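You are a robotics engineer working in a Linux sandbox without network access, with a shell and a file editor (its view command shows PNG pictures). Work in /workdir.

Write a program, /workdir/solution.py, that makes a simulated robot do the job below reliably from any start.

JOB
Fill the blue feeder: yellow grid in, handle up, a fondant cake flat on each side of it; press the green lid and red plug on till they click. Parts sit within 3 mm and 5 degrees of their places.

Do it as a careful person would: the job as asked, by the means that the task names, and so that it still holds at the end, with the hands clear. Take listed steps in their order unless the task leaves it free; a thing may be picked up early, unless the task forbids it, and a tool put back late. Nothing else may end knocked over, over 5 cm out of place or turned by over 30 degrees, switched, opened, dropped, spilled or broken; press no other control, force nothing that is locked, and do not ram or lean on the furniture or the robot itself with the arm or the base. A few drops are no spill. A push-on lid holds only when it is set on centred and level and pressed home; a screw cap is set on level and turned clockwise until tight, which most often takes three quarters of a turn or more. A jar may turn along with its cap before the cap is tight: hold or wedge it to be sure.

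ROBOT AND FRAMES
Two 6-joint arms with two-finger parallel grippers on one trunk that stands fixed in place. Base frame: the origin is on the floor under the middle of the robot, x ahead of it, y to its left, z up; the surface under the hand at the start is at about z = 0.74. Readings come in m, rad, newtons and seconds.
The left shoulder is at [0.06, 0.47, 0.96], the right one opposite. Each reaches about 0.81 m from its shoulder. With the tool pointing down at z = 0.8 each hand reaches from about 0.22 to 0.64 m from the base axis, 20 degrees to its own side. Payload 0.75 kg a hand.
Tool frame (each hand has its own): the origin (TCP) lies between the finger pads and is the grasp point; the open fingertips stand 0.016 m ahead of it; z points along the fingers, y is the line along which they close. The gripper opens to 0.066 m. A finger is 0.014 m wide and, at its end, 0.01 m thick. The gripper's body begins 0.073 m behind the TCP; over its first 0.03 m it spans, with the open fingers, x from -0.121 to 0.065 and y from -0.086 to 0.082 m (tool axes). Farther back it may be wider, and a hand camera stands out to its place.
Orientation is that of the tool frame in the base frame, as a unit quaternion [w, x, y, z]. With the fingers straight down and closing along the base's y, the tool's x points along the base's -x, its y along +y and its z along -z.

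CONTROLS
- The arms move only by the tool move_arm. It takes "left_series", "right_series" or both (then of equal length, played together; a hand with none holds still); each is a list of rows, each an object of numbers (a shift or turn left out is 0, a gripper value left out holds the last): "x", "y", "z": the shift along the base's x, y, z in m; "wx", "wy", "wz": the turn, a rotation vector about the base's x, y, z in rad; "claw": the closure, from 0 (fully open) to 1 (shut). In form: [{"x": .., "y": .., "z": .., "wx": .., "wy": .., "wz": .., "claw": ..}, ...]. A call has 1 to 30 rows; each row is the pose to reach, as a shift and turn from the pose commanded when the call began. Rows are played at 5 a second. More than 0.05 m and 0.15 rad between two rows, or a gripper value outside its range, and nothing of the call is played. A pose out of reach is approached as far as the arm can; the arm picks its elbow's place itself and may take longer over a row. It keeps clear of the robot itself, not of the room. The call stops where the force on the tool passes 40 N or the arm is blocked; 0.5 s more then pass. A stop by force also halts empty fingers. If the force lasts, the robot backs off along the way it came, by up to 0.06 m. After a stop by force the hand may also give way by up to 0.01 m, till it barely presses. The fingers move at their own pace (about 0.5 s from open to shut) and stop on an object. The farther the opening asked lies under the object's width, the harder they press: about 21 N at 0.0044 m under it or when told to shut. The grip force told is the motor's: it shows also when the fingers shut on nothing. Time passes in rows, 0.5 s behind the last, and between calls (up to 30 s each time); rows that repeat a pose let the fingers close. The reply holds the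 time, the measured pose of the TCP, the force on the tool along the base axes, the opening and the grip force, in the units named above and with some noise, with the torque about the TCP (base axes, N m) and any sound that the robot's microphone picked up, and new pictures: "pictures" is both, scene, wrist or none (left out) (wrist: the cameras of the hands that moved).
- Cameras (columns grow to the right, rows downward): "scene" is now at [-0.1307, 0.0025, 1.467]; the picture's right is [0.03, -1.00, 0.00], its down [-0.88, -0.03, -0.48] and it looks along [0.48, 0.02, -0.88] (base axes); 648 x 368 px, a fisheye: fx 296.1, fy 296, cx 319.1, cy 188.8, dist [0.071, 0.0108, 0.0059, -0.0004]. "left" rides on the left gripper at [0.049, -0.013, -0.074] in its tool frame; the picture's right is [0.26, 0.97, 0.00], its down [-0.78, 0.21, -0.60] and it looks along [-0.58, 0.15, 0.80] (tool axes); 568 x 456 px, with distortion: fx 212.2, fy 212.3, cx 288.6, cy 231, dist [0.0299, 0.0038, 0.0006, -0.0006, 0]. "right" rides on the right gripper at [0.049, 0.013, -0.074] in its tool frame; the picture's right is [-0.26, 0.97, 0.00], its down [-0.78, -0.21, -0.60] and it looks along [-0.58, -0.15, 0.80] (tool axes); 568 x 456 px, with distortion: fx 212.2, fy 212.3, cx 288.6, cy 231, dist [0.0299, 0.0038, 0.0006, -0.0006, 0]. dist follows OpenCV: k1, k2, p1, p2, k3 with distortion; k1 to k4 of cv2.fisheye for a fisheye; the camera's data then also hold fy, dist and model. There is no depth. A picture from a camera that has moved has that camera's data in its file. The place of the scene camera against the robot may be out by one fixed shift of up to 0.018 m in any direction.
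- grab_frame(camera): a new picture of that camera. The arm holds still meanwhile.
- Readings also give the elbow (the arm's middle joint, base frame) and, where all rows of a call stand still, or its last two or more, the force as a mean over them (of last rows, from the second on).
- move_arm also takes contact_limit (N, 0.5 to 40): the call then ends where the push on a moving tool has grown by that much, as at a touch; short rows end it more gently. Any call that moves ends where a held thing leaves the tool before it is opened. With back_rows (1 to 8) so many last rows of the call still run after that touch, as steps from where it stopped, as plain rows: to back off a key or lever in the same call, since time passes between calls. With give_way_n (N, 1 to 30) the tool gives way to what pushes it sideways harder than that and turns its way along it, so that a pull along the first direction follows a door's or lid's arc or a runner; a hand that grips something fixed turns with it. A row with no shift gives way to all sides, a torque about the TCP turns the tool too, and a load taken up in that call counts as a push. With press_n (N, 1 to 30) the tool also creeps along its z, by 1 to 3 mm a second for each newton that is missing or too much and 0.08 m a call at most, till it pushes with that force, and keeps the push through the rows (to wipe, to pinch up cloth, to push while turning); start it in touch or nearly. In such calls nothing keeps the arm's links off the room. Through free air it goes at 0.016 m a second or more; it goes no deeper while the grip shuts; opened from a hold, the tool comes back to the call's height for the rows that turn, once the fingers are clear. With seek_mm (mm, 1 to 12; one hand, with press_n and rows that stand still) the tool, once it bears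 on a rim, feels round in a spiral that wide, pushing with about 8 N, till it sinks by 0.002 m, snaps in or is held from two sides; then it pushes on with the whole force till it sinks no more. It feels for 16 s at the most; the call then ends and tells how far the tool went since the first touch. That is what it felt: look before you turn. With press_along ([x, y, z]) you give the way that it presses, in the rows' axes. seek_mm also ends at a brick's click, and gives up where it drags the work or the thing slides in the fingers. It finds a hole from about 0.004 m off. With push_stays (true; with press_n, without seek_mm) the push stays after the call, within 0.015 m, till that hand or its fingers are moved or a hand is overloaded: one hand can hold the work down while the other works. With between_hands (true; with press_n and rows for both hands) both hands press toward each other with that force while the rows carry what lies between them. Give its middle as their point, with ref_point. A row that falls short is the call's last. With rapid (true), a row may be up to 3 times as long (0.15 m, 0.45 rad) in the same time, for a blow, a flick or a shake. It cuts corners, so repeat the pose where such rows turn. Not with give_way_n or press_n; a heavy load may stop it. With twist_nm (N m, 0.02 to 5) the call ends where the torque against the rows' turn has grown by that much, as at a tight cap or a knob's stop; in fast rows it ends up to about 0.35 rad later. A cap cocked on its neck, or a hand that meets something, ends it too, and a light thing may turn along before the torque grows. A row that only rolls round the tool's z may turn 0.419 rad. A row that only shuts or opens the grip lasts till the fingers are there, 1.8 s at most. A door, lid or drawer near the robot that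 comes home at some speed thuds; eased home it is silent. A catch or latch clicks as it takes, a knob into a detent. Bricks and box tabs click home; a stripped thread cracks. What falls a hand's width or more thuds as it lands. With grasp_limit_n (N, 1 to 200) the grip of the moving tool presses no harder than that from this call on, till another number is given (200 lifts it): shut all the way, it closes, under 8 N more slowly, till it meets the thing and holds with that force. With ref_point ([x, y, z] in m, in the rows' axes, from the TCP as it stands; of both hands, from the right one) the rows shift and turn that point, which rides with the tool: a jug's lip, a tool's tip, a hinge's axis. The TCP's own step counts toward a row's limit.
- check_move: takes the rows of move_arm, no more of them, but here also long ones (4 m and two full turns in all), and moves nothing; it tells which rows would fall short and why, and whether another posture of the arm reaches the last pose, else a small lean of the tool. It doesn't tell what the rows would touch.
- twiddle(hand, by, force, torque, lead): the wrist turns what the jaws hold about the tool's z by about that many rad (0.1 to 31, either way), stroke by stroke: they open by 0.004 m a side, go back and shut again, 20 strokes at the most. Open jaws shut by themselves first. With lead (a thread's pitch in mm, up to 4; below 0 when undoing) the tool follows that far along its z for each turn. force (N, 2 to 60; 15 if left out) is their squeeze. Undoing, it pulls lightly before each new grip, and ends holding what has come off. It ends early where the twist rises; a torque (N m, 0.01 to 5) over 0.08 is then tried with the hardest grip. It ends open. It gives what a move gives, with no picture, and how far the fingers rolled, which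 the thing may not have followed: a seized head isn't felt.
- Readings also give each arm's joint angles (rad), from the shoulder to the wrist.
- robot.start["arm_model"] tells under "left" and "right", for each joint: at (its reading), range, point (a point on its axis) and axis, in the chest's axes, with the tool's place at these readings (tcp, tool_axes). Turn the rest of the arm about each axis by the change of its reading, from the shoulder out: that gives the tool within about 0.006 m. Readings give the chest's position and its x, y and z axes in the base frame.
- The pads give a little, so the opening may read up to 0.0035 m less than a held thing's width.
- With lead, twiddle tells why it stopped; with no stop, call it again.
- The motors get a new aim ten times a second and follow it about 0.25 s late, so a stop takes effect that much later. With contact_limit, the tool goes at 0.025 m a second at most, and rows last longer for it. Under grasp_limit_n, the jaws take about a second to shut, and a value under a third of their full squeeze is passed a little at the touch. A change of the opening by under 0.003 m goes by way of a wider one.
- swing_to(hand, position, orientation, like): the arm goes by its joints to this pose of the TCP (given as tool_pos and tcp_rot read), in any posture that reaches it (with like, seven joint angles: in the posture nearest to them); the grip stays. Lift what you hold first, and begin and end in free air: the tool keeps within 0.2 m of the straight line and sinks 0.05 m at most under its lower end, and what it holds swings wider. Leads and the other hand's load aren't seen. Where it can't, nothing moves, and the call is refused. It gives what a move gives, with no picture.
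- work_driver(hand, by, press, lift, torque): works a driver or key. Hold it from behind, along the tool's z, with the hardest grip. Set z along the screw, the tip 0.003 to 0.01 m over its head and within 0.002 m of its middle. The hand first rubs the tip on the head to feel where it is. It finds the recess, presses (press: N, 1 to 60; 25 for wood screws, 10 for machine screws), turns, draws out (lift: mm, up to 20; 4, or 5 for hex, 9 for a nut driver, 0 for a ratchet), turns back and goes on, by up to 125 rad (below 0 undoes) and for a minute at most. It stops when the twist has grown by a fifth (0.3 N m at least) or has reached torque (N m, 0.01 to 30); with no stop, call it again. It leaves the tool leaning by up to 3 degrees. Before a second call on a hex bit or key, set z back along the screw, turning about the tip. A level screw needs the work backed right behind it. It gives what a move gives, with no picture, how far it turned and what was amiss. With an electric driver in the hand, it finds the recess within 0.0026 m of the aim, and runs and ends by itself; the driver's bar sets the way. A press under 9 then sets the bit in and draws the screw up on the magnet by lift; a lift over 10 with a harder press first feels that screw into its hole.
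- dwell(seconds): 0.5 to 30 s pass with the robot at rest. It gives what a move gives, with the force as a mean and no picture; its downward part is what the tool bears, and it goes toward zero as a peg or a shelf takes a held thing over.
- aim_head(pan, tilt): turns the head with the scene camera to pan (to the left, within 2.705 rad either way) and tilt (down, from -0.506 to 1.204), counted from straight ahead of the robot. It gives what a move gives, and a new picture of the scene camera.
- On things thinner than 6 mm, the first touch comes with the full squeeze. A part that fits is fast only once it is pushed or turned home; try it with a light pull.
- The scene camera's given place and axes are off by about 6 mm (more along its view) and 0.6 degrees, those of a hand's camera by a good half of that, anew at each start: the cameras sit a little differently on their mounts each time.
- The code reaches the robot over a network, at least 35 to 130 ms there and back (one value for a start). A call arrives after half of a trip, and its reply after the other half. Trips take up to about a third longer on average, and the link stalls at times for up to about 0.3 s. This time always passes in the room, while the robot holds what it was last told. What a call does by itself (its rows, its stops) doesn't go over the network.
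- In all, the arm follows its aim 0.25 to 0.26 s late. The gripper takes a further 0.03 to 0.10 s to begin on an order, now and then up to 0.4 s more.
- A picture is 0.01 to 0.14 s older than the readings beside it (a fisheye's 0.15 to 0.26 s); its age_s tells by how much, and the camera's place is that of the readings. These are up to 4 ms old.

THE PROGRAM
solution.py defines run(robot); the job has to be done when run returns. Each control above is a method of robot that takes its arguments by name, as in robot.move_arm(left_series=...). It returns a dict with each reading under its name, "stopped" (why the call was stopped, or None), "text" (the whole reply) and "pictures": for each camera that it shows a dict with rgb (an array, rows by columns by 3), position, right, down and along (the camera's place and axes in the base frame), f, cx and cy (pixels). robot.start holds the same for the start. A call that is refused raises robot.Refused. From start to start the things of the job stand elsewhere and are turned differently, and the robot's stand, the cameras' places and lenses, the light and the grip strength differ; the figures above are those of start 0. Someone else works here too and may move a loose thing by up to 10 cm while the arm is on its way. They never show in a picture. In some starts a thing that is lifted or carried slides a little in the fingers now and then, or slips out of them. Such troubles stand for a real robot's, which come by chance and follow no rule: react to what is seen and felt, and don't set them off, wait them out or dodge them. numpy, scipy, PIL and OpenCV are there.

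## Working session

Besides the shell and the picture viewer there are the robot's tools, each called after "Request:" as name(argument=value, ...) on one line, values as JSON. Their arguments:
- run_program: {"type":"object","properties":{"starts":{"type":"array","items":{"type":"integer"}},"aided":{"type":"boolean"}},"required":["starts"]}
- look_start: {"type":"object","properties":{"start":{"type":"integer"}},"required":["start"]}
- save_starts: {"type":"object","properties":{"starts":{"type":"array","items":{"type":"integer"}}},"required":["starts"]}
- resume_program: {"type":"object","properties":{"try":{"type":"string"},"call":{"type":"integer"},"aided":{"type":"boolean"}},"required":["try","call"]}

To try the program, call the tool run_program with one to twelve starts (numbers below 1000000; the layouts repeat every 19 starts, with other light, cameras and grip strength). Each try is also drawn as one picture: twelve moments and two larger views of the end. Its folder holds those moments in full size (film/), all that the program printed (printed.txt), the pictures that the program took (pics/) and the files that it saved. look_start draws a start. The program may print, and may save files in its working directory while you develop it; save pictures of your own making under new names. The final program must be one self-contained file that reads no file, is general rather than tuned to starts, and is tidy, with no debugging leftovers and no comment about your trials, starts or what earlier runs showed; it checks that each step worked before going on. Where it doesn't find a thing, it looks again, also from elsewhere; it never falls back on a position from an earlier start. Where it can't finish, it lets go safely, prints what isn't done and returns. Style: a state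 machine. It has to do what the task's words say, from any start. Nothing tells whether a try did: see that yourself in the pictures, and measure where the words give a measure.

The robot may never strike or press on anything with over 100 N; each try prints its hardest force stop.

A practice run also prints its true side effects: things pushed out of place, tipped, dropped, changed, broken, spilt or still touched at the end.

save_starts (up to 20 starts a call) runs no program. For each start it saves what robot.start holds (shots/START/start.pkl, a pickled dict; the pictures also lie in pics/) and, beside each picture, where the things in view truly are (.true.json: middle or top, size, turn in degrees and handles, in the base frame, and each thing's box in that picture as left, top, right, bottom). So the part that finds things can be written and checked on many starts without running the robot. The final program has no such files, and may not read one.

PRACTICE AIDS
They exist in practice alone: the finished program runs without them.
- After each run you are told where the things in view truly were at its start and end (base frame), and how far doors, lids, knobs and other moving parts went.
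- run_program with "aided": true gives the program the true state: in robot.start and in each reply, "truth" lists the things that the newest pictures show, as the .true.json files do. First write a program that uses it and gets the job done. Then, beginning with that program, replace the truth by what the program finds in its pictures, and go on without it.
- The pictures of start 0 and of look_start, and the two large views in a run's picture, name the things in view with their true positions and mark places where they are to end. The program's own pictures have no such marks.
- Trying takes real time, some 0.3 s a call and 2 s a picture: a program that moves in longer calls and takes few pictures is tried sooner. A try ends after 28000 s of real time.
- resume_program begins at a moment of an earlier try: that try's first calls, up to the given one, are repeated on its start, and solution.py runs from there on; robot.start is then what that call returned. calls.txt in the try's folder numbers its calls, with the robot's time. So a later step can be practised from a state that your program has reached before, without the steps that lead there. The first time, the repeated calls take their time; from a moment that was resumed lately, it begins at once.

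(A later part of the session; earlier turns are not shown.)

```bash
cd /workdir; cat dev/p3_view.py dev/p4_search.py dev/p5_arm.py
```

```text
# ------------------------------------------------------------------ pictures

def ramp(value, low, high):
    return np.clip((value - low) / (high - low), 0, 1)


class View:
    """One picture with its lens, its place as read, and maps of the parts' colours."""

    def __init__(self, picture, white=None):
        self.rgb = picture['rgb'].astype(np.float32)
        self.size = np.array(self.rgb.shape[1::-1])
        self.focal = np.array([picture['f'], picture['fy']])
        self.centre = np.array([picture['cx'], picture['cy']])
        self.dist = np.asarray(picture['dist'], float)
        self.fisheye = picture['model'] == 'fisheye'
        axes = np.c_[picture['right'], picture['down'], picture['along']]
        self.read_pose = pose(picture['position'], orthonormal(axes))
        self.smooth = cv2.GaussianBlur(self.rgb, (0, 0), 0.7)
        self.white = self._table_tint() if white is None else white
        red, green, blue = np.moveaxis(np.log(self.smooth / self.white + 10), 2, 0)
        self.light = green
        self.cream = 2 * green - red - blue
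        self.maps = {
            'blue': ramp(np.minimum(blue - red, 2 * (blue - green)), 0.15, 0.35),
            'green': ramp(np.minimum(green - red, green - blue), 0.08, 0.22),
            'yellow': ramp(green - blue - 2 * np.maximum(red - green - 0.2, 0), 0.3, 0.6) * ramp(red - green, -0.15, 0),
            'red': ramp(red - green - np.maximum(green - blue, 0), 0.25, 0.5),
        }
        grey = 1 - np.max(list(self.maps.values()), axis=0)
        self.dark = grey * ramp(-green, -np.log(72), -np.log(55))
        self.maps['cream'] = grey * (1 - self.dark)
        self.maps['black'] = grey * ramp(-green, -np.log(110), -np.log(80))

    def _table_tint(self):
        pixels = self.smooth[::3, ::3].reshape(-1, 3)
        pale = pixels[(pixels.min(1) > 80) & (pixels.max(1) < 245) & (pixels.min(1) > 0.66 * pixels.max(1))]
        return np.median(pale / pale[:, 1:2], axis=0).astype(np.float32) if len(pale) > 50 else np.ones(3, np.float32)

    def _distort(self, xy):
        square = (xy ** 2).sum(-1, keepdims=True)
        if self.fisheye:
            radius = np.sqrt(square) + 1e-12
            angle = np.arctan(radius)
            return xy / radius * angle * (1 + sum(k * angle ** (2 * i + 2) for i, k in enumerate(self.dist)))
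        k1, k2, p1, p2, k3 = self.dist
        square = np.minimum(square, 5.0)
        x, y = xy[..., :1], xy[..., 1:]
        skew = np.concatenate([2 * p1 * x * y + p2 * (square + 2 * x * x),
                               p1 * (square + 2 * y * y) + 2 * p2 * x * y], -1)
        return xy * (1 + square * (k1 + square * (k2 + square * k3))) + skew

    def project(self, points):
        """Pixels of points given in the camera's frame; far outside for what lies behind it."""
        depth = points[..., 2:]
        pixels = self._distort(points[..., :2] / np.maximum(depth, 1e-3)) * self.focal + self.centre
        return np.where(depth > 5 * MM, pixels, -1e3)

    def rays(self, pixels):
        goal = (np.asarray(pixels, float) - self.centre) / self.focal
        xy = goal.copy()
        for _ in range(25 if self.fisheye else 8):
            xy = xy * (np.linalg.norm(goal, axis=-1, keepdims=True) + 1e-9) / (
                np.linalg.norm(self._distort(xy), axis=-1, keepdims=True) + 1e-9)
        xy = xy + (not self.fisheye) * (goal - self._distort(xy))
        return unit(np.concatenate([xy, np.ones_like(xy[..., :1])], -1))

    def inside(self, pixels, margin=0):
        return ((pixels >= margin) & (pixels <= self.size - 1 - margin)).all(-1)

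    @staticmethod
    def sample(image, pixels):
        """The image's values at a two-dimensional array of pixels."""
        return cv2.remap(image, pixels.astype(np.float32), None, cv2.INTER_LINEAR, borderMode=cv2.BORDER_REPLICATE)


OUTLINE, CREASE, MARK = range(3)
Sighting = collections.namedtuple('Sighting', 'place information pull edges support')


def first_hits(bodies, rays):
    """For rays from the camera: depth, index of the body met (-1 for none) and its face."""
    depth, body, face = np.full(len(rays), np.inf), np.full(len(rays), -1), np.zeros(len(rays), int)
    for index, (shape, place) in enumerate(bodies):
        d, f = shape.hit(inverse(place)[:3, 3], rays @ place[:3, :3])
        nearer = d < depth
        depth[nearer], body[nearer], face[nearer] = d[nearer], index, f[nearer]
    return depth, body, face


def expected_edges(view, bodies, index):
    """Where the edges of one of the bodies (shape, pose in the camera's frame) should show.

    Returns points in the body's frame, their pixels, outward normals in the picture and kinds.
    """
    shape, place = bodies[index]
    eye = inverse(place)[:3, 3]
    rows = shape.edges(eye)
    rows = rows[view.inside(view.project(apply(place, rows[:, :3])), 5)]
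    points, tangent, a, b = (rows[:, i:i + 3] for i in (0, 3, 6, 9))
    rounding, gap, mark = rows[:, 12:13], rows[:, 13], rows[:, 13] > 0
    sight = unit(points - eye)
    depth = np.linalg.norm(points - eye, axis=1)
    across = unit(np.cross(tangent, sight))
    across *= np.where((across * np.where(mark[:, None], a, a + b)).sum(1) < 0, -1, 1)[:, None]
    probes = np.vstack([unit(sight + across * offset / view.focal[0]) for offset in (-2.5, -0.1, 0.1, 2.5)])
    depths, met, faces = (found.reshape(4, -1) for found in first_hits(bodies, probes @ place[:3, :3].T))
    body_in, body_0, body_1, body_out = met
    face_in, face_0, face_1, face_out = faces
    nearest = depths[1:3].min(0)
    shows = (nearest > depth - 1.5 * MM) & (body_0 == index) & (body_in == index)
    shows &= np.abs((sight * tangent).sum(1)) < 0.97
    outline = ~mark & (body_1 != index) & (body_out != index)
    within = (body_1 == index) & (body_out == index) & (face_in == face_0) & (face_out == face_1)
    crease = ~mark & within & (face_0 != face_1) & (nearest < depth + 3 * MM)
    resolved = gap * (across * a).sum(1) * view.focal[0] / depth > 3.5
    keep = shows & (outline | crease | (resolved & within & ((sight * b).sum(1) < -0.35)))
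    facing = ((sight * a).sum(1) < 0) & ((sight * b).sum(1) < 0)
    points = points + rounding * (np.where(facing[:, None], unit(a + b), across) - a - b)
    points, tangent, across = points[keep], tangent[keep], across[keep]
    pixels = view.project(apply(place, points))
    along = unit(view.project(apply(place, points + tangent * 1e-4)) - pixels)
    normals = along[:, ::-1] * [1, -1]
    normals *= np.sign((normals * (view.project(apply(place, points + across * 1e-4)) - pixels)).sum(1))[:, None]
    kinds = np.where(outline, OUTLINE, np.where(mark, MARK, CREASE))[keep]
    return points, pixels, normals, kinds


def find_edges(view, colour, pixels, normals, kinds, reach):
    """Searches along each normal for the edge. Returns its offset in pixels and a weight."""
    pad = 5
    offsets = np.arange(-2 * reach - pad, 2 * reach + pad + 1) / 2
    line = pixels[:, None] + normals[:, None] * offsets[:, None]
    aside = normals[:, None, ::-1] * [1, -1]
    profile = sum(view.sample(view.smooth, line + aside * shift) for shift in (-1, 0, 1)) / 3
    own, dark = view.sample(view.maps[colour], line), view.sample(view.dark, line)
    count = len(offsets) - 2 * pad

    def at(values, shift):
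        return values[:, pad + shift:pad + shift + count]

    slope = np.gradient(profile, axis=1) * 2
    strength = np.linalg.norm(slope, axis=2)
    peak = (at(strength, 0) >= at(strength, -1)) & (at(strength, 0) > at(strength, 1))
    inner, outer = at(own, -4), at(own, 4)
    if colour == 'cream':
        tint = view.sample(view.cream, line)
        fits = inner * np.maximum(1 - outer, ramp(at(tint, -5) - at(tint, 5), 0.0, 0.04))
    else:
        beyond = [view.sample(view.maps[colour], at(line, 0) + normals[:, None] * reach * part)
                  for part in ((0.2, 0.35, 0.5) if reach > 6 else ())]
        fits = inner * (1 - np.max([outer, *beyond], axis=0))
    fits = np.where((kinds == OUTLINE)[:, None], fits, inner * outer)
    darker = at(slope[..., 0] + slope[..., 1], 0) < 0
    fits = np.where((kinds == MARK)[:, None], inner * np.maximum(darker, 1 - outer), fits)
    fits = fits * view.inside(at(line, 0), 3) * ramp(at(strength, 0), 1.5, 5.0)
    score = peak * fits * np.minimum(at(strength, 0), 25) ** 0.5 * np.exp(-0.7 * (offsets[pad:-pad] / reach) ** 2)
    best, rows = score.argmax(1), np.arange(len(pixels))
    before, middle, after = (at(strength, shift)[rows, best] for shift in (-1, 0, 1))
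    fine = np.clip(0.5 * (after - before) / np.maximum(2 * middle - before - after, 1e-6), -0.5, 0.5)
    weight = (score[rows, best] > 0) * ramp(fits[rows, best], 0.3, 0.7)
    return offsets[pad:-pad][best] + fine / 2, weight, at(dark, 5)[rows, best]


def edge_slopes(view, place, points, normals):
    """Pixels of a body's points, and how they move along the normals as its pose is nudged."""
    seen = apply(place, points)
    pixels = view.project(seen)
    by_shift = np.stack([((view.project(seen + axis * 1e-5) - pixels) * normals).sum(1) / 1e-5
                         for axis in np.eye(3)], 1)
    return pixels, np.c_[by_shift, np.cross(seen - place[:3, 3], by_shift)]


def fit_pose(view, place, prior, spread, points, targets, normals, weights, reach):
    """Robustly moves a pose so that its points fall on the edges found. Also returns the information."""
    stiffness = np.linalg.inv(spread)
    for _ in range(4):
        pixels, slopes = edge_slopes(view, place, points, normals)
        misses = ((pixels - targets) * normals).sum(1)
        weighted = slopes.T * weights / (1 + (misses / (reach / 4)) ** 2) * min(1, 3 / reach) ** 2
        information, pull = weighted @ slopes, weighted @ misses
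        step = -np.linalg.solve(information + stiffness, pull + stiffness @ difference(place, prior))
        place = nudged(place, step)
    return place, information, pull + information @ step, misses


def track(view, bodies, index, spread):
    """Fits one of the bodies to the picture, starting from its pose, which has the covariance spread."""
    bodies = list(bodies)
    shape, prior = bodies[index]
    place, reach, last_rounds = prior, None, 2
    while last_rounds:
        bodies[index] = shape, place
        points, pixels, normals, kinds = expected_edges(view, bodies, index)
        if len(points) < 12:
            return None
        if reach is None:
            slopes = edge_slopes(view, place, points, normals)[1]
            reach = int(np.clip(2 * np.percentile(np.sqrt(((slopes @ spread) * slopes).sum(1)), 75), 4, 36))
        offsets, weights, hidden = find_edges(view, shape.colour, pixels, normals, kinds, reach)
        if reach > 4 and shape.colour != 'cream' and (weights[kinds == OUTLINE] > 0.5).sum() > 25:
            weights = weights * (kinds == OUTLINE)
        weights = weights * (1 - hidden * (kinds == OUTLINE))
        spacing = Shape.SPACING * MM * view.focal[0] / np.linalg.norm(apply(place, points), axis=1)
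        trust = weights * np.minimum(spacing / 4, 1) * np.array([1.0, 0.4, 0.4])[kinds]
        place, information, pull, misses = fit_pose(
            view, place, prior, spread, points, pixels + normals * offsets[:, None], normals, trust, reach)
        last_rounds -= reach == 2
        reach = max(2, int(reach * 0.7))
    covered = view.sample(view.dark, pixels[:, None] + normals[:, None] * [[-2.5], [2.5]]).max(1) > 0.5
    counted = ~covered & ((kinds == OUTLINE) | (kinds == MARK))
    matched = (weights > 0.3) & (np.abs(misses) < 1.0)
    return Sighting(place, information, pull, int(matched.sum()), (matched & counted).sum() / (counted.sum() + 5))


# ------------------------------------------------------------------ searching the table

CELL = 2.5 * MM
SEARCH_CENTRE, SEARCH_RADIUS = np.array([0.46, 0.05]), 0.62
SEARCH_XS, SEARCH_YS = (0.15, 0.78), (-0.52, 0.62)


def rectangle_scores(evidence, length, width, weakest_side):
    """For each cell, how much a rectangle of that many cells stands out from its four sides."""
    band = 4
    inside = cv2.blur(evidence, (length - 2, width - 2))
    flank, end = cv2.blur(evidence, (length - 2, band - 1)), cv2.blur(evidence, (band - 1, width - 2))
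    sides = [np.roll(strip, sign * (size + band) // 2, axis)
             for strip, size, axis in ((flank, width, 0), (end, length, 1)) for sign in (-1, 1)]
    mean = inside - sum(sides) / 4
    return 0.7 * (inside - np.max(sides, axis=0)) + 0.3 * np.minimum(mean, 0.3) if weakest_side else mean


def likely_places(view, camera, shape, floor, count):
    """Upright poses at the height floor at which the picture looks most like that shape, best first."""
    cream = shape.colour == 'cream'
    height = {'cream': shape.height, 'red': 0.018, 'blue': 0.027}.get(shape.colour, 0.006)
    half = int(SEARCH_RADIUS / CELL)
    x, y = np.meshgrid(*(centre + np.arange(-half, half + 1) * CELL for centre in SEARCH_CENTRE))
    pixels = view.project(apply(inverse(camera), np.stack([x, y, np.full_like(x, floor + height)], -1)))
    own = view.sample(view.maps[shape.colour], pixels) * view.inside(pixels)
    if cream:
        tone = view.sample(view.light + 1.5 * view.cream, pixels)
        level = np.median(tone[own > 0.9]) if (own > 0.9).any() else 0
        coarse = np.clip((np.where(own > 0.9, tone, level) - level) * 200 + 128, 0, 255).astype(np.uint8)
        relief = tone - level - (cv2.medianBlur(coarse, 61).astype(np.float32) - 128) / 200
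        evidence = np.where(own > 0.9, np.clip(relief, -0.05, 0.3), -0.05).astype(np.float32)
    else:
        evidence = own.astype(np.float32)
    length, width = (2 * int(size / CELL) + 1 for size in (shape.half_length, shape.half_width))
    best, best_yaw = np.zeros_like(evidence), np.zeros_like(evidence)
    for degrees in range(0, 180, 180 if shape.colour == 'red' else 6):
        rotation = cv2.getRotationMatrix2D((half, half), degrees, 1)
        scores = rectangle_scores(cv2.warpAffine(evidence, rotation, x.shape), length, width, cream)
        scores = cv2.warpAffine(scores, rotation, x.shape, flags=cv2.INTER_LINEAR | cv2.WARP_INVERSE_MAP)
        best_yaw[scores > best] = degrees * DEG
        best = np.maximum(best, scores)
    best *= (x > SEARCH_XS[0]) & (x < SEARCH_XS[1]) & (y > SEARCH_YS[0]) & (y < SEARCH_YS[1])
    places = []
    while len(places) < count and best.max() > (0.04 if cream else 0.25):
        at = np.unravel_index(best.argmax(), best.shape)
        places.append(flat_pose(x[at], y[at], floor, best_yaw[at]))
        best[np.hypot(x - x[at], y - y[at]) < 2 * shape.half_width] = 0
    return places


# ------------------------------------------------------------------ arms

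SIDES = ('left', 'right')
PAD = pose((3.6 * MM, 0, 9.5 * MM))  # the hand's frame, between the pads 6 mm behind the fingertips, in the tool's
PLAY = np.array([3.0, 16.0, 9.0, 4.0, 6.0, 4.0]) * 1e-3  # how far friction lets each joint trail its command
OPEN = 0.066


def other(side):
    return SIDES[side == 'left']


def nominal_mount(side):
    sign = 1 if side == 'left' else -1
    axes = np.c_[[0.26 * sign, 0.97, 0], [-0.78, 0.21 * sign, -0.6], [-0.58, 0.15 * sign, 0.8]]
    return inverse(PAD) @ pose((0.049, -0.013 * sign, -0.074), orthonormal(axes))


def calibrate_mount(view, side, opening):
    """The hand camera's pose in the hand's frame, from the outlines of the open fingers. None if they don't show."""
    points, tangents, outward = [], [], []
    for sign in (-1, 1):
        inner = opening / MM / 2 + 0.35
        lines = (((5, inner + 1.7, 5.7), (0.266, 0.253, -1), np.linspace(3, 24, 12), (1, 1, 0)),
                 ((0, inner, 5.7), (1, 0, 0), np.linspace(-2.4, 2.4, 6), (0, -1, 1)),
                 ((-5, inner, 5.7), (-0.266, 0.057, -1), np.linspace(3, 36, 12), (-1, -1, 0)))
        for start, direction, steps, out in lines:
            for step in steps:
                points.append((start + step * np.array(direction)) * [1, sign, 1] * MM)
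                tangents.append(np.array(direction) * [1, sign, 1])
                outward.append(np.array(out) * [1, sign, 1])
    points, tangents, outward = map(np.array, (points, tangents, outward))
    place = prior = inverse(nominal_mount(side))
    for reach in (26, 24, 16, 8, 4, 2):
        pixels = view.project(apply(place, points))
        normals = unit(view.project(apply(place, points + tangents * 1e-4)) - pixels)[:, ::-1] * [1, -1]
        normals *= np.sign((normals * (view.project(apply(place, points + outward * 1e-4)) - pixels)).sum(1))[:, None]
        offsets, weights, _ = find_edges(view, 'black', pixels, normals, np.full(len(points), OUTLINE), reach)
        place, _, _, misses = fit_pose(view, place, prior, variances(6, 0.3), points,
                                       pixels + normals * offsets[:, None], normals, weights * 3, reach)
    return inverse(place) if ((weights > 0.5) & (np.abs(misses) < 0.7)).sum() > 0.8 * len(points) else None


class Arm:
    """One arm's kinematics and its latest readings."""

    JOINTS = [0, 1, 3, 4, 5, 6]

    def __init__(self, side, start):
        model = start['arm_model'][side]
        chest = pose(start['chest position'], orthonormal(np.array(start['chest axes']).T))
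        self.side = side
        self.rest = np.array(model['at'])[self.JOINTS]
        self.limits = np.array(model['range'])[self.JOINTS]
        self.points = apply(chest, model['point'])[self.JOINTS]
        self.axes = unit(np.array(model['axis'])[self.JOINTS] @ chest[:3, :3].T)
        self.tool = chest @ pose(model['tcp'], orthonormal(np.array(model['tool_axes']).T))
        self.shoulder = self.points[1]
        self.play = np.zeros(6)  # how far the command is ahead of the readings
        self.leads = []  # what that came to after the latest descents to one place
        self.read(start)

    def read(self, reply):
        """Takes the joints from the tool's pose, which is read more finely than they are."""
        w, *xyz = reply[f'{self.side}_tcp_rot']
        fine = self.solve(pose(reply[f'{self.side}_tool_pos'], Rotation.from_quat([*xyz, w]).as_matrix()))
        coarse = np.array(reply[f'{self.side}_joint angles'])[self.JOINTS]
        self.joints = fine if fine is not None and np.abs(fine - coarse).max() < 0.03 else coarse
        self.opening = reply[f'{self.side}_width']

    def forward(self, joints):
        rotation, shift = np.eye(3), np.zeros(3)
        for axis, point, change in zip(self.axes, self.points, joints - self.rest):
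            step = turn(axis * change)
            shift, rotation = shift + rotation @ (point - step @ point), rotation @ step
        return pose(shift, rotation) @ self.tool

    def elbow(self, joints):
        waist, lift = self.axes[:2] * (joints - self.rest)[:2, None]
        return self.shoulder + turn(waist) @ turn(lift) @ (self.points[2] - self.shoulder)

    def wrist(self, tool):
        return apply(tool @ inverse(self.tool), self.points[4])

    def solve(self, tool):
        """The joints for a pose of the tool, elbow up and wrist bent down; None beyond the arm's length."""
        waist, lift, bend, twist, pitch, roll = self.axes
        upper, fore = self.points[2] - self.shoulder, self.points[4] - self.points[2]
        goal = self.wrist(tool) - self.shoulder
        cosine = (goal @ goal - upper @ upper - fore @ fore) / (2 * np.linalg.norm(upper) * np.linalg.norm(fore))
        if abs(cosine) > 0.995:
            return None
        change = np.zeros(6)
        change[0] = angle_about(waist, upper + fore, goal)
        change[2] = np.arccos(cosine) - angle_about(bend, upper, fore)
        change[1] = angle_about(lift, upper + turn(bend * change[2]) @ fore, turn(-waist * change[0]) @ goal)
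        arm = turn(waist * change[0]) @ turn(lift * change[1]) @ turn(bend * change[2])
        remaining = arm.T @ tool[:3, :3] @ self.tool[:3, :3].T
        change[4] = np.arccos(np.clip(twist @ remaining @ roll, -1, 1)) - angle_about(pitch, twist, roll)
        change[3] = angle_about(twist, turn(pitch * change[4]) @ roll, remaining @ roll)
        remaining = turn(-pitch * change[4]) @ turn(-twist * change[3]) @ remaining
        change[5] = angle_about(roll, pitch, remaining @ pitch)
        return wrapped(self.rest + change)
```

```bash
cd /workdir; cat dev/p6_belief.py dev/p7_plan.py
```

```text
# ------------------------------------------------------------------ belief

class Belief:
    """A Kalman estimate of the arms' reading errors, the scene camera's pose and the parts' poses.

    A part's pose is kept relative to its parent: the table (None), a hand or another part.
    """

    def __init__(self, arms):
        self.arms = arms
        self.mounts = {side: nominal_mount(side) for side in SIDES}
        self.parents, self.lost = {}, set()
        self.values, self.blocks = {}, {}
        names = [side + kind for side in SIDES for kind in (' joints', ' pad')] + ['scene', *SHAPES]
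        for index, name in enumerate(names):
            self.blocks[name] = slice(6 * index, 6 * index + 6)
        self.cov = np.zeros((6 * len(names), 6 * len(names)))
        for side in SIDES:
            self._reset(side + ' joints', np.zeros(6), np.diag((np.array([1, 1.2, 1.2, 3, 2, 2.5]) * DEG) ** 2))
            self._reset(side + ' pad', PAD, variances(3.5, 0.5))

    def _reset(self, name, value, spread):
        block = self.blocks[name]
        self.cov[block, :] = self.cov[:, block] = 0
        self.cov[block, block], self.values[name] = spread, value

    def loosen(self, name, spread):
        self.cov[self.blocks[name], self.blocks[name]] += spread

    def set_scene_camera(self, read_pose):
        self._reset('scene', read_pose, variances(10, 0.7))

    def set_mount(self, side, mount):
        self.mounts[side] = mount
        self._reset(side + ' pad', PAD, variances(1.2, 0.5))

    def arm_moved(self, side, change):
        """The readings' errors drift with the posture."""
        drift = np.array([1.5, 2.5, 3, 4, 4, 4]) ** 2 * 1e-6 * np.abs(change).max()
        self.loosen(side + ' joints', np.diag(drift + (np.abs(change) > 0) * 0.7e-3 ** 2 + 0.2e-3 ** 2))

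    def put(self, name, place, parent, spread):
        """Starts a part afresh at that pose in the base frame."""
        self.parents[name] = parent
        self.lost.discard(name)
        self._reset(name, inverse(self.place(parent)) @ place, spread)

    def root(self, name):
        """The part that this one sits in or on, in the end; itself if it is loose."""
        return self.root(self.parents[name]) if self.parents.get(name) in SHAPES else name

    def lose(self, name):
        self.lost.add(self.root(name))

    def known(self):
        return [name for name in self.parents if self.root(name) not in self.lost]

    def held_by(self, side):
        return [name for name in self.known() if self.parents[name] == side]

    def place(self, name, values=None):
        """The pose of a part or a hand in the base frame."""
        values = values or self.values
        if name is None:
            return np.eye(4)
        if name in SIDES:
            return self.arms[name].forward(self.arms[name].joints + values[name + ' joints']) @ values[name + ' pad']
        return self.place(self.parents[name], values) @ values[name]

    def camera(self, name, values=None):
        return (values or self.values)['scene'] if name == 'scene' else self.place(name, values) @ self.mounts[name]

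    def joints_for(self, side, hand):
        """The readings at which the hand truly has that pose, or None."""
        joints = self.arms[side].solve(hand @ inverse(self.values[side + ' pad']))
        return None if joints is None else joints - self.values[side + ' joints']

    def hand_at(self, side, joints):
        return self.arms[side].forward(joints + self.values[side + ' joints']) @ self.values[side + ' pad']

    def _chain(self, name):
        if name is None or name == 'scene':
            return [name] if name else []
        return [name + ' joints', name + ' pad'] if name in SIDES else [name] + self._chain(self.parents[name])

    @staticmethod
    def _stepped(value, step):
        return value + step if value.ndim == 1 else nudged(value, step)

    def relative(self, camera, name):
        """A part's pose in a camera's frame, and how it changes with the whole estimate."""
        def seen(values):
            return inverse(self.camera(camera, values)) @ self.place(name, values)

        here, slopes = seen(self.values), np.zeros((6, len(self.cov)))
        for key in set(self._chain(camera)) ^ set(self._chain(name)):
            for index, step in enumerate(np.eye(6) * 1e-5):
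                moved = seen({**self.values, key: self._stepped(self.values[key], step)})
                slopes[:, self.blocks[key].start + index] = difference(moved, here) / 1e-5
        return here, slopes

    def leeway(self, name):
        """How far a part, and what it sits on, may have been moved or have slid unnoticed, as a covariance."""
        spread = np.zeros_like(self.cov)
        for key in set(self._chain(name)) & set(SHAPES):
            parent, block = self.parents[key], self.blocks[key]
            spread[block, block] = (variances((7, 7, 0), (0, 0, 5)) if parent is None else
                                    variances((3, 0.3, 3), (1, 5, 2)) if parent in SIDES else variances(1, 1))
        return spread

    def expectation(self, camera, name):
        """The covariance within which a camera should search for a part."""
        slopes = self.relative(camera, name)[1]
        return slopes @ (self.cov + self.leeway(name)) @ slopes.T + variances(0.7, 0.4)

    def fuse(self, camera, name, sighting):
        """Takes a sighting in. One that surprises is put down to the part having moved."""
        scale = np.r_[np.ones(3), np.full(3, 20.0)]
        strengths, directions = np.linalg.eigh(sighting.information * np.outer(scale, scale))
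        roots, directions = np.sqrt(strengths[strengths > 1e3]), directions[:, strengths > 1e3]
        whiten = (directions * roots).T / scale
        offset = directions.T @ (sighting.pull * scale) / roots
        roughness = 0.4 if name in CAKES else 0.08
        noise = np.eye(len(roots)) + whiten @ variances(roughness, roughness) @ whiten.T
        start, step, surprise = dict(self.values), np.zeros(len(self.cov)), 0.0
        for round_ in range(3):
            here, slopes = self.relative(camera, name)
            slopes = whiten @ slopes
            miss = slopes @ step - whiten @ difference(here, sighting.place) - offset
            if round_ == 0:
                surprise = miss @ np.linalg.solve(slopes @ self.cov @ slopes.T + noise, miss)
                if surprise > 30:
                    self.cov += self.leeway(name)
                    if camera in SIDES:
                        self.arm_moved(camera, np.full(6, 0.3))
            gain = self.cov @ slopes.T @ np.linalg.inv(slopes @ self.cov @ slopes.T + noise)
            step = gain @ miss
            self.values = {key: self._stepped(value, step[self.blocks[key]]) for key, value in start.items()}
        self.cov -= gain @ slopes @ self.cov
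        self.cov = (self.cov + self.cov.T) / 2
        self.surprise = surprise  #dev

    def bodies(self, camera):
        """The names of the known parts, and their shapes and poses in a camera's frame."""
        to_camera, names = inverse(self.camera(camera)), self.known()
        return names, [(SHAPES[name], to_camera @ self.place(name)) for name in names]

    def sight(self, camera, view, name, thorough=False):
        """Looks for a part where it is believed to be and, if thorough, round there. Returns a sighting or None."""
        names, bodies = self.bodies(camera)
        index, spread = names.index(name), self.expectation(camera, name)
        shape, expected = bodies[index]
        steps = [np.zeros(6)]
        if thorough:
            scale = np.r_[np.ones(3), np.full(3, 0.05)]
            sizes, directions = np.linalg.eigh(spread * np.outer(scale, scale))
            steps += [directions[:, k] / scale * np.sqrt(sizes[k]) * far for far in (2, -2, 4, -4) for k in (5, 4, 3)]
        best = None
        for step in steps:
            bodies[index] = shape, nudged(expected, step)
            sighting = track(view, bodies, index, spread)
            if sighting and sighting.edges > 25 and sighting.support > (best.support if best else 0.5):
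                best = sighting
            self.last = sighting  #dev
            if best and best.support > 0.75:
                break
        return best

    def search(self, camera, view, name):
        """Searches the whole table for a part, along with what it sits on. Returns whether it was found."""
        shape, root, found = SHAPES[name], self.root(name), []
        before = dict(self.values), dict(self.parents), set(self.lost), self.cov.copy()
        old_yaw = yaw_of(self.place(root)) if root in self.parents else 0
        seat = np.eye(4) if root == name else inverse(self.place(root)) @ self.place(name)
        twins = [self.place(twin)[:3, 3] for twin in self.known() if twin != name and SHAPES[twin] is shape]
        yaws = {'blue': range(0, 180, 30), 'cream': (0,), 'red': (0,)}.get(shape.colour, (0, 90))
        spread = variances((8, 8, 0.1), (0.1, 0.1, 0.1 if name == PLUG else 12))

        def stand(place, spread):
            base = place @ inverse(seat)
            yaw = old_yaw + wrapped(yaw_of(base) - old_yaw, np.pi)
            self.put(root, flat_pose(*base[:2, 3], TABLE, yaw), None, spread)

        for place in likely_places(view, self.camera(camera), shape, TABLE + seat[2, 3], 4 if name in CAKES else 2):
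            if all(np.linalg.norm(place[:2, 3] - twin[:2]) > 0.035 for twin in twins):
                for yaw in yaws:
                    stand(place @ flat_pose(0, 0, 0, yaw * DEG), spread)
                    found.append(self.sight(camera, view, name))
            if any(found) and name not in CAKES:
                break
        if not any(found):
            self.values, self.parents, self.lost, self.cov = before
            return False
        stand(self.camera(camera) @ max(filter(None, found), key=lambda sighting: sighting.support).place, spread)
        sighting = self.sight(camera, view, name)
        if sighting:
            self.fuse(camera, name, sighting)
        return True

# ------------------------------------------------------------------ planning

Step = collections.namedtuple('Step', 'part host seats round grip_height grip_width entry')
CAKE_SEATS = [flat_pose(0, side * 31.5 * MM, 6.7 * MM) for side in (-1, 1)]
STEPS = (
    Step(GRID, FEEDER, [flat_pose(0, 0, 3 * MM)], False, 32 * MM, 4 * MM, 51 * MM),
    *(Step(cake, FEEDER, CAKE_SEATS, False, 35 * MM, 42 * MM, 47.3 * MM) for cake in CAKES),
    Step(LID, FEEDER, [flat_pose(0, 0, 46 * MM)], False, 21 * MM, 37 * MM, 8 * MM),
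    Step(PLUG, LID, [flat_pose(0, 0, 20 * MM)], True, 18 * MM, 30 * MM, 8 * MM),
)
Plan = collections.namedtuple('Plan', 'cost side grip seat')
PLATFORM_EDGE, PLATFORM_TOP = 0.185, 0.835
BACK_OF_BENCH, BACK_HEIGHT = 0.68, 1.0
CLUTTER_HEIGHT = 0.022


def hand_rotation(heading, tilt):
    """Fingers down, leaning by tilt toward the heading, with the camera behind them."""
    return turn(UP * heading) @ turn([0, -tilt, 0]) @ np.diag([-1.0, 1.0, -1.0])


def hand_balls(opening):
    """Balls (x, y, z, radius) that enclose a hand from a little behind its fingertips, in its frame."""
    half = opening / MM / 2
    chains = [((0, side * (half + 7), -20, 10), (0, side * (half + 14), -65, 18), 3) for side in (-1, 1)] + [
        ((-4, -68, -102, 20), (-4, 68, -102, 20), 5), ((42, 0, -100, 21), (-55, 0, -120, 25), 2),
        ((-98, 0, -115, 30), (-4, 0, -140, 42), 2), ((-4, 0, -175, 40), (-4, 0, -210, 40), 2)]
    return np.vstack([np.linspace(*chain) for chain in chains]) * MM


def moved_balls(place, balls):
    return np.c_[apply(place, balls[:, :3]), balls[:, 3]]


def gap_between(balls, others):
    return (np.linalg.norm(balls[:, None, :3] - others[:, :3], axis=2) - balls[:, 3:] - others[:, 3]).min()


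class Planner:
    """Chooses grips, viewpoints and paths from what is believed of the scene."""

    def __init__(self, belief):
        self.belief, self.arms = belief, belief.arms

    def strain(self, side, joints):
        """How awkward a posture is; infinite if the arm can't work in it."""
        if joints is None:
            return np.inf
        arm = self.arms[side]
        stretch = np.linalg.norm(arm.wrist(arm.forward(joints)) - arm.shoulder)
        margin = min((joints - arm.limits[:, 0]).min(), (arm.limits[:, 1] - joints).min())
        if stretch > 0.598 or joints[4] < 0.22 or margin < 0.05:
            return np.inf
        excess = np.array([(stretch - 0.55) / 0.02, (0.6 - joints[4]) / 0.15, (0.3 - margin) / 0.1])
        return (np.maximum(excess, 0) ** 2).sum() + 0.3 * joints[3] ** 2

    def balls(self, side, joints, opening=OPEN):
        """Balls round a hand, its forearm and what it holds."""
        arm, hand = self.arms[side], self.belief.hand_at(side, joints)
        forearm = np.linspace(arm.wrist(arm.forward(joints)), arm.elbow(joints), 6)[1:]
        groups = [moved_balls(hand, hand_balls(opening)), np.c_[forearm, np.full(5, 0.042)]]
        for name in self.belief.held_by(side):
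            shape = SHAPES[name]
            base = [(x * shape.half_length, y * shape.half_width, 0, 0) for x in (-1, 0, 1) for y in (-1, 0, 1)]
            groups.append(moved_balls(hand @ self.belief.values[name], np.array(base)))
        return np.vstack(groups)

    def obstacles(self, without=()):
        """The parts that no hand holds, as (base frame to box frame, half sizes)."""
        return [(inverse(self.belief.place(name) @ pose(UP * SHAPES[name].height / 2)),
                 np.array([SHAPES[name].half_length, SHAPES[name].half_width, SHAPES[name].height / 2]))
                for name in self.belief.known() if self.belief.parents[name] not in SIDES and name not in without]

    @staticmethod
    def gap(balls, obstacles, floor=TABLE):
        """The least distance from the balls to the obstacles, the table and the robot's own platform."""
        centres = balls[:, :3]
        gaps = [centres[:, 2] - floor, np.maximum(centres[:, 0] - PLATFORM_EDGE, centres[:, 2] - PLATFORM_TOP)]
        for to_box, half in obstacles:
            beyond = np.abs(apply(to_box, centres)) - half
            gaps.append(np.linalg.norm(np.maximum(beyond, 0), axis=1) + np.minimum(beyond.max(1), 0))
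        return (np.min(gaps, axis=0) - balls[:, 3]).min()

    @staticmethod
    def overhang(balls):
        """How far the balls reach to the back of the bench, where tall things may stand."""
        return max(0.0, np.minimum(balls[:, 0] - BACK_OF_BENCH, BACK_HEIGHT - balls[:, 2]).max() + 0.03)

    def effort(self, side, hand, opening, obstacles, rise):
        """The cost of working with the hand at that pose and of coming down to it from above."""
        cost = max(self.strain(side, self.belief.joints_for(side, raised(hand, up))) for up in (0, rise))
        if np.isfinite(cost):
            balls = moved_balls(hand, hand_balls(opening))
            gap = self.gap(balls[[1, 2, *range(4, len(balls))]], obstacles)
            cost += (max(0, 0.02 - gap) / 0.005) ** 2 + (self.overhang(balls) / 0.02) ** 2 if gap > 0 else np.inf
        return cost

    def best_seat(self, step, side, grip, seats, obstacles):
        """Of the seats, in any of their equivalent turns, the easiest with this grip, and its cost."""
        turns = [flat_pose(0, 0, 0, yaw * DEG) for yaw in range(0, 360, 20 if step.round else 180)]
        host = self.belief.place(step.host)
        options = [(self.effort(side, host @ seat @ turned @ grip, step.grip_width, obstacles, step.entry + 0.03),
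                    seat @ turned) for seat in seats for turned in turns]
        return min(options, key=lambda option: option[0])

    def plan(self, step, seats):
        """The easiest way to take a part to one of the seats with one grip; its side is None if there is none."""
        part, obstacles = self.belief.place(step.part), self.obstacles([step.part])
        headings = range(0, 360, 15 if step.part in (LID, PLUG) else 180)
        best = Plan(np.inf, None, None, None)
        for tilt, side in itertools.product((0, 10, -10, 15, 20, 25, 30, 35, 40, 45), SIDES):
            grips = [pose(UP * step.grip_height, hand_rotation(heading * DEG, tilt * DEG)) for heading in headings]
            picks = [(tilt / 14) ** 2 + self.effort(side, part @ grip, step.grip_width + 0.016, obstacles, 0.06)
                     for grip in grips]
            for index in np.argsort(picks)[:1 if step.round else None]:
                if picks[index] < best.cost:
                    cost, seat = self.best_seat(step, side, grips[index], seats, obstacles)
                    if picks[index] + cost < best.cost:
                        best = Plan(picks[index] + cost, side, grips[index], seat)
        return best

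    def viewpoint(self, side, target, others):
        """Joints from which that hand's camera sees round the target, clear of the other arm's balls; or None."""
        centre, obstacles, options = target[:3, 3], self.obstacles(), []
        rim = apply(target, [(x, y, 0) for x in (-0.058, 0, 0.058) for y in (-0.066, 0, 0.066)])
        for distance, elevation, heading in itertools.product((0.22, 0.26, 0.3, 0.35), (32, 42, 52), range(0, 360, 15)):
            elevation, heading = elevation * DEG, heading * DEG
            eye = centre - distance * turn(UP * heading) @ [np.cos(elevation), 0, -np.sin(elevation)]
            rotation = hand_rotation(heading, 76 * DEG - elevation)
            joints = self.belief.joints_for(side, pose(eye - rotation @ self.belief.mounts[side][:3, 3], rotation))
            cost = 0.3 * self.strain(side, joints)
            if np.isfinite(cost):
                balls = self.balls(side, joints)
                room = min(gap_between(balls, others), self.gap(balls, obstacles, TABLE + CLUTTER_HEIGHT))
                if room > 0.035 and not self.overhang(balls):
                    lines = np.linspace(eye, rim, 20)[:-2, :, None]
                    hidden = (np.linalg.norm(lines - others[:, :3], axis=3) < others[:, 3]).any((0, 2)).mean()
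                    cost += (distance / 0.12) ** 2 + 8 * hidden + (max(0, 0.06 - room) / 0.015) ** 2
                    cost += np.cos(2 * (heading - yaw_of(target))) ** 2 + abs(elevation / DEG - 42) / 15
                    options.append((cost + (np.abs(joints - self.arms[side].joints).max() > 0.15), joints))
        return min(options, key=lambda option: option[0])[1] if options else None

    def lifted(self, side, path):
        """The path, lifted at the shoulder wherever it would come near something on the bench."""
        obstacles, shoulder, lifts = self.obstacles(), np.eye(6)[1], np.zeros(len(path))
        for index, joints in enumerate(path):
            while lifts[index] < 0.7:
                balls = self.balls(side, joints - shoulder * lifts[index])
                if self.gap(balls, obstacles, TABLE + CLUTTER_HEIGHT) > 0.022 and self.overhang(balls) < 0.015:
                    break
                lifts[index] += 0.015
        apart = np.abs(np.subtract.outer(np.arange(len(path)), np.arange(len(path))))
        lifts = (lifts - 0.025 * np.maximum(apart - 1, 0)).max(1)
        return [*(path - np.outer(lifts, shoulder)), path[-1]]

    def route(self, side, goal):
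        """A path in joints to the goal, swung outward at the waist if the other arm is in the way; or None."""
        start, partner = self.arms[side].joints, self.balls(other(side), self.arms[other(side)].joints)

        def room(joints):
            return gap_between(self.balls(side, joints), partner)

        def swung(joints, angle):
            return joints - np.eye(6)[0] * np.clip(joints[0] + 0.3, 0, angle)

        if room(goal) < 0.025:
            return None
        needed = min(0.04, room(start) - 0.004, room(goal) - 0.004)
        for leave, arrive in sorted(itertools.product((0, 0.3, 0.7), repeat=2), key=sum):
            corners = [start, swung(start, leave), swung(goal, arrive), goal]
            legs = [np.linspace(a, b, int(np.ceil(np.abs(b - a).max() / 0.06)), endpoint=False)
                    for a, b in zip(corners, corners[1:])]
            path = self.lifted(side, np.vstack([*legs, goal]))
            if min(map(room, path)) > needed:
                return path
        return None
```

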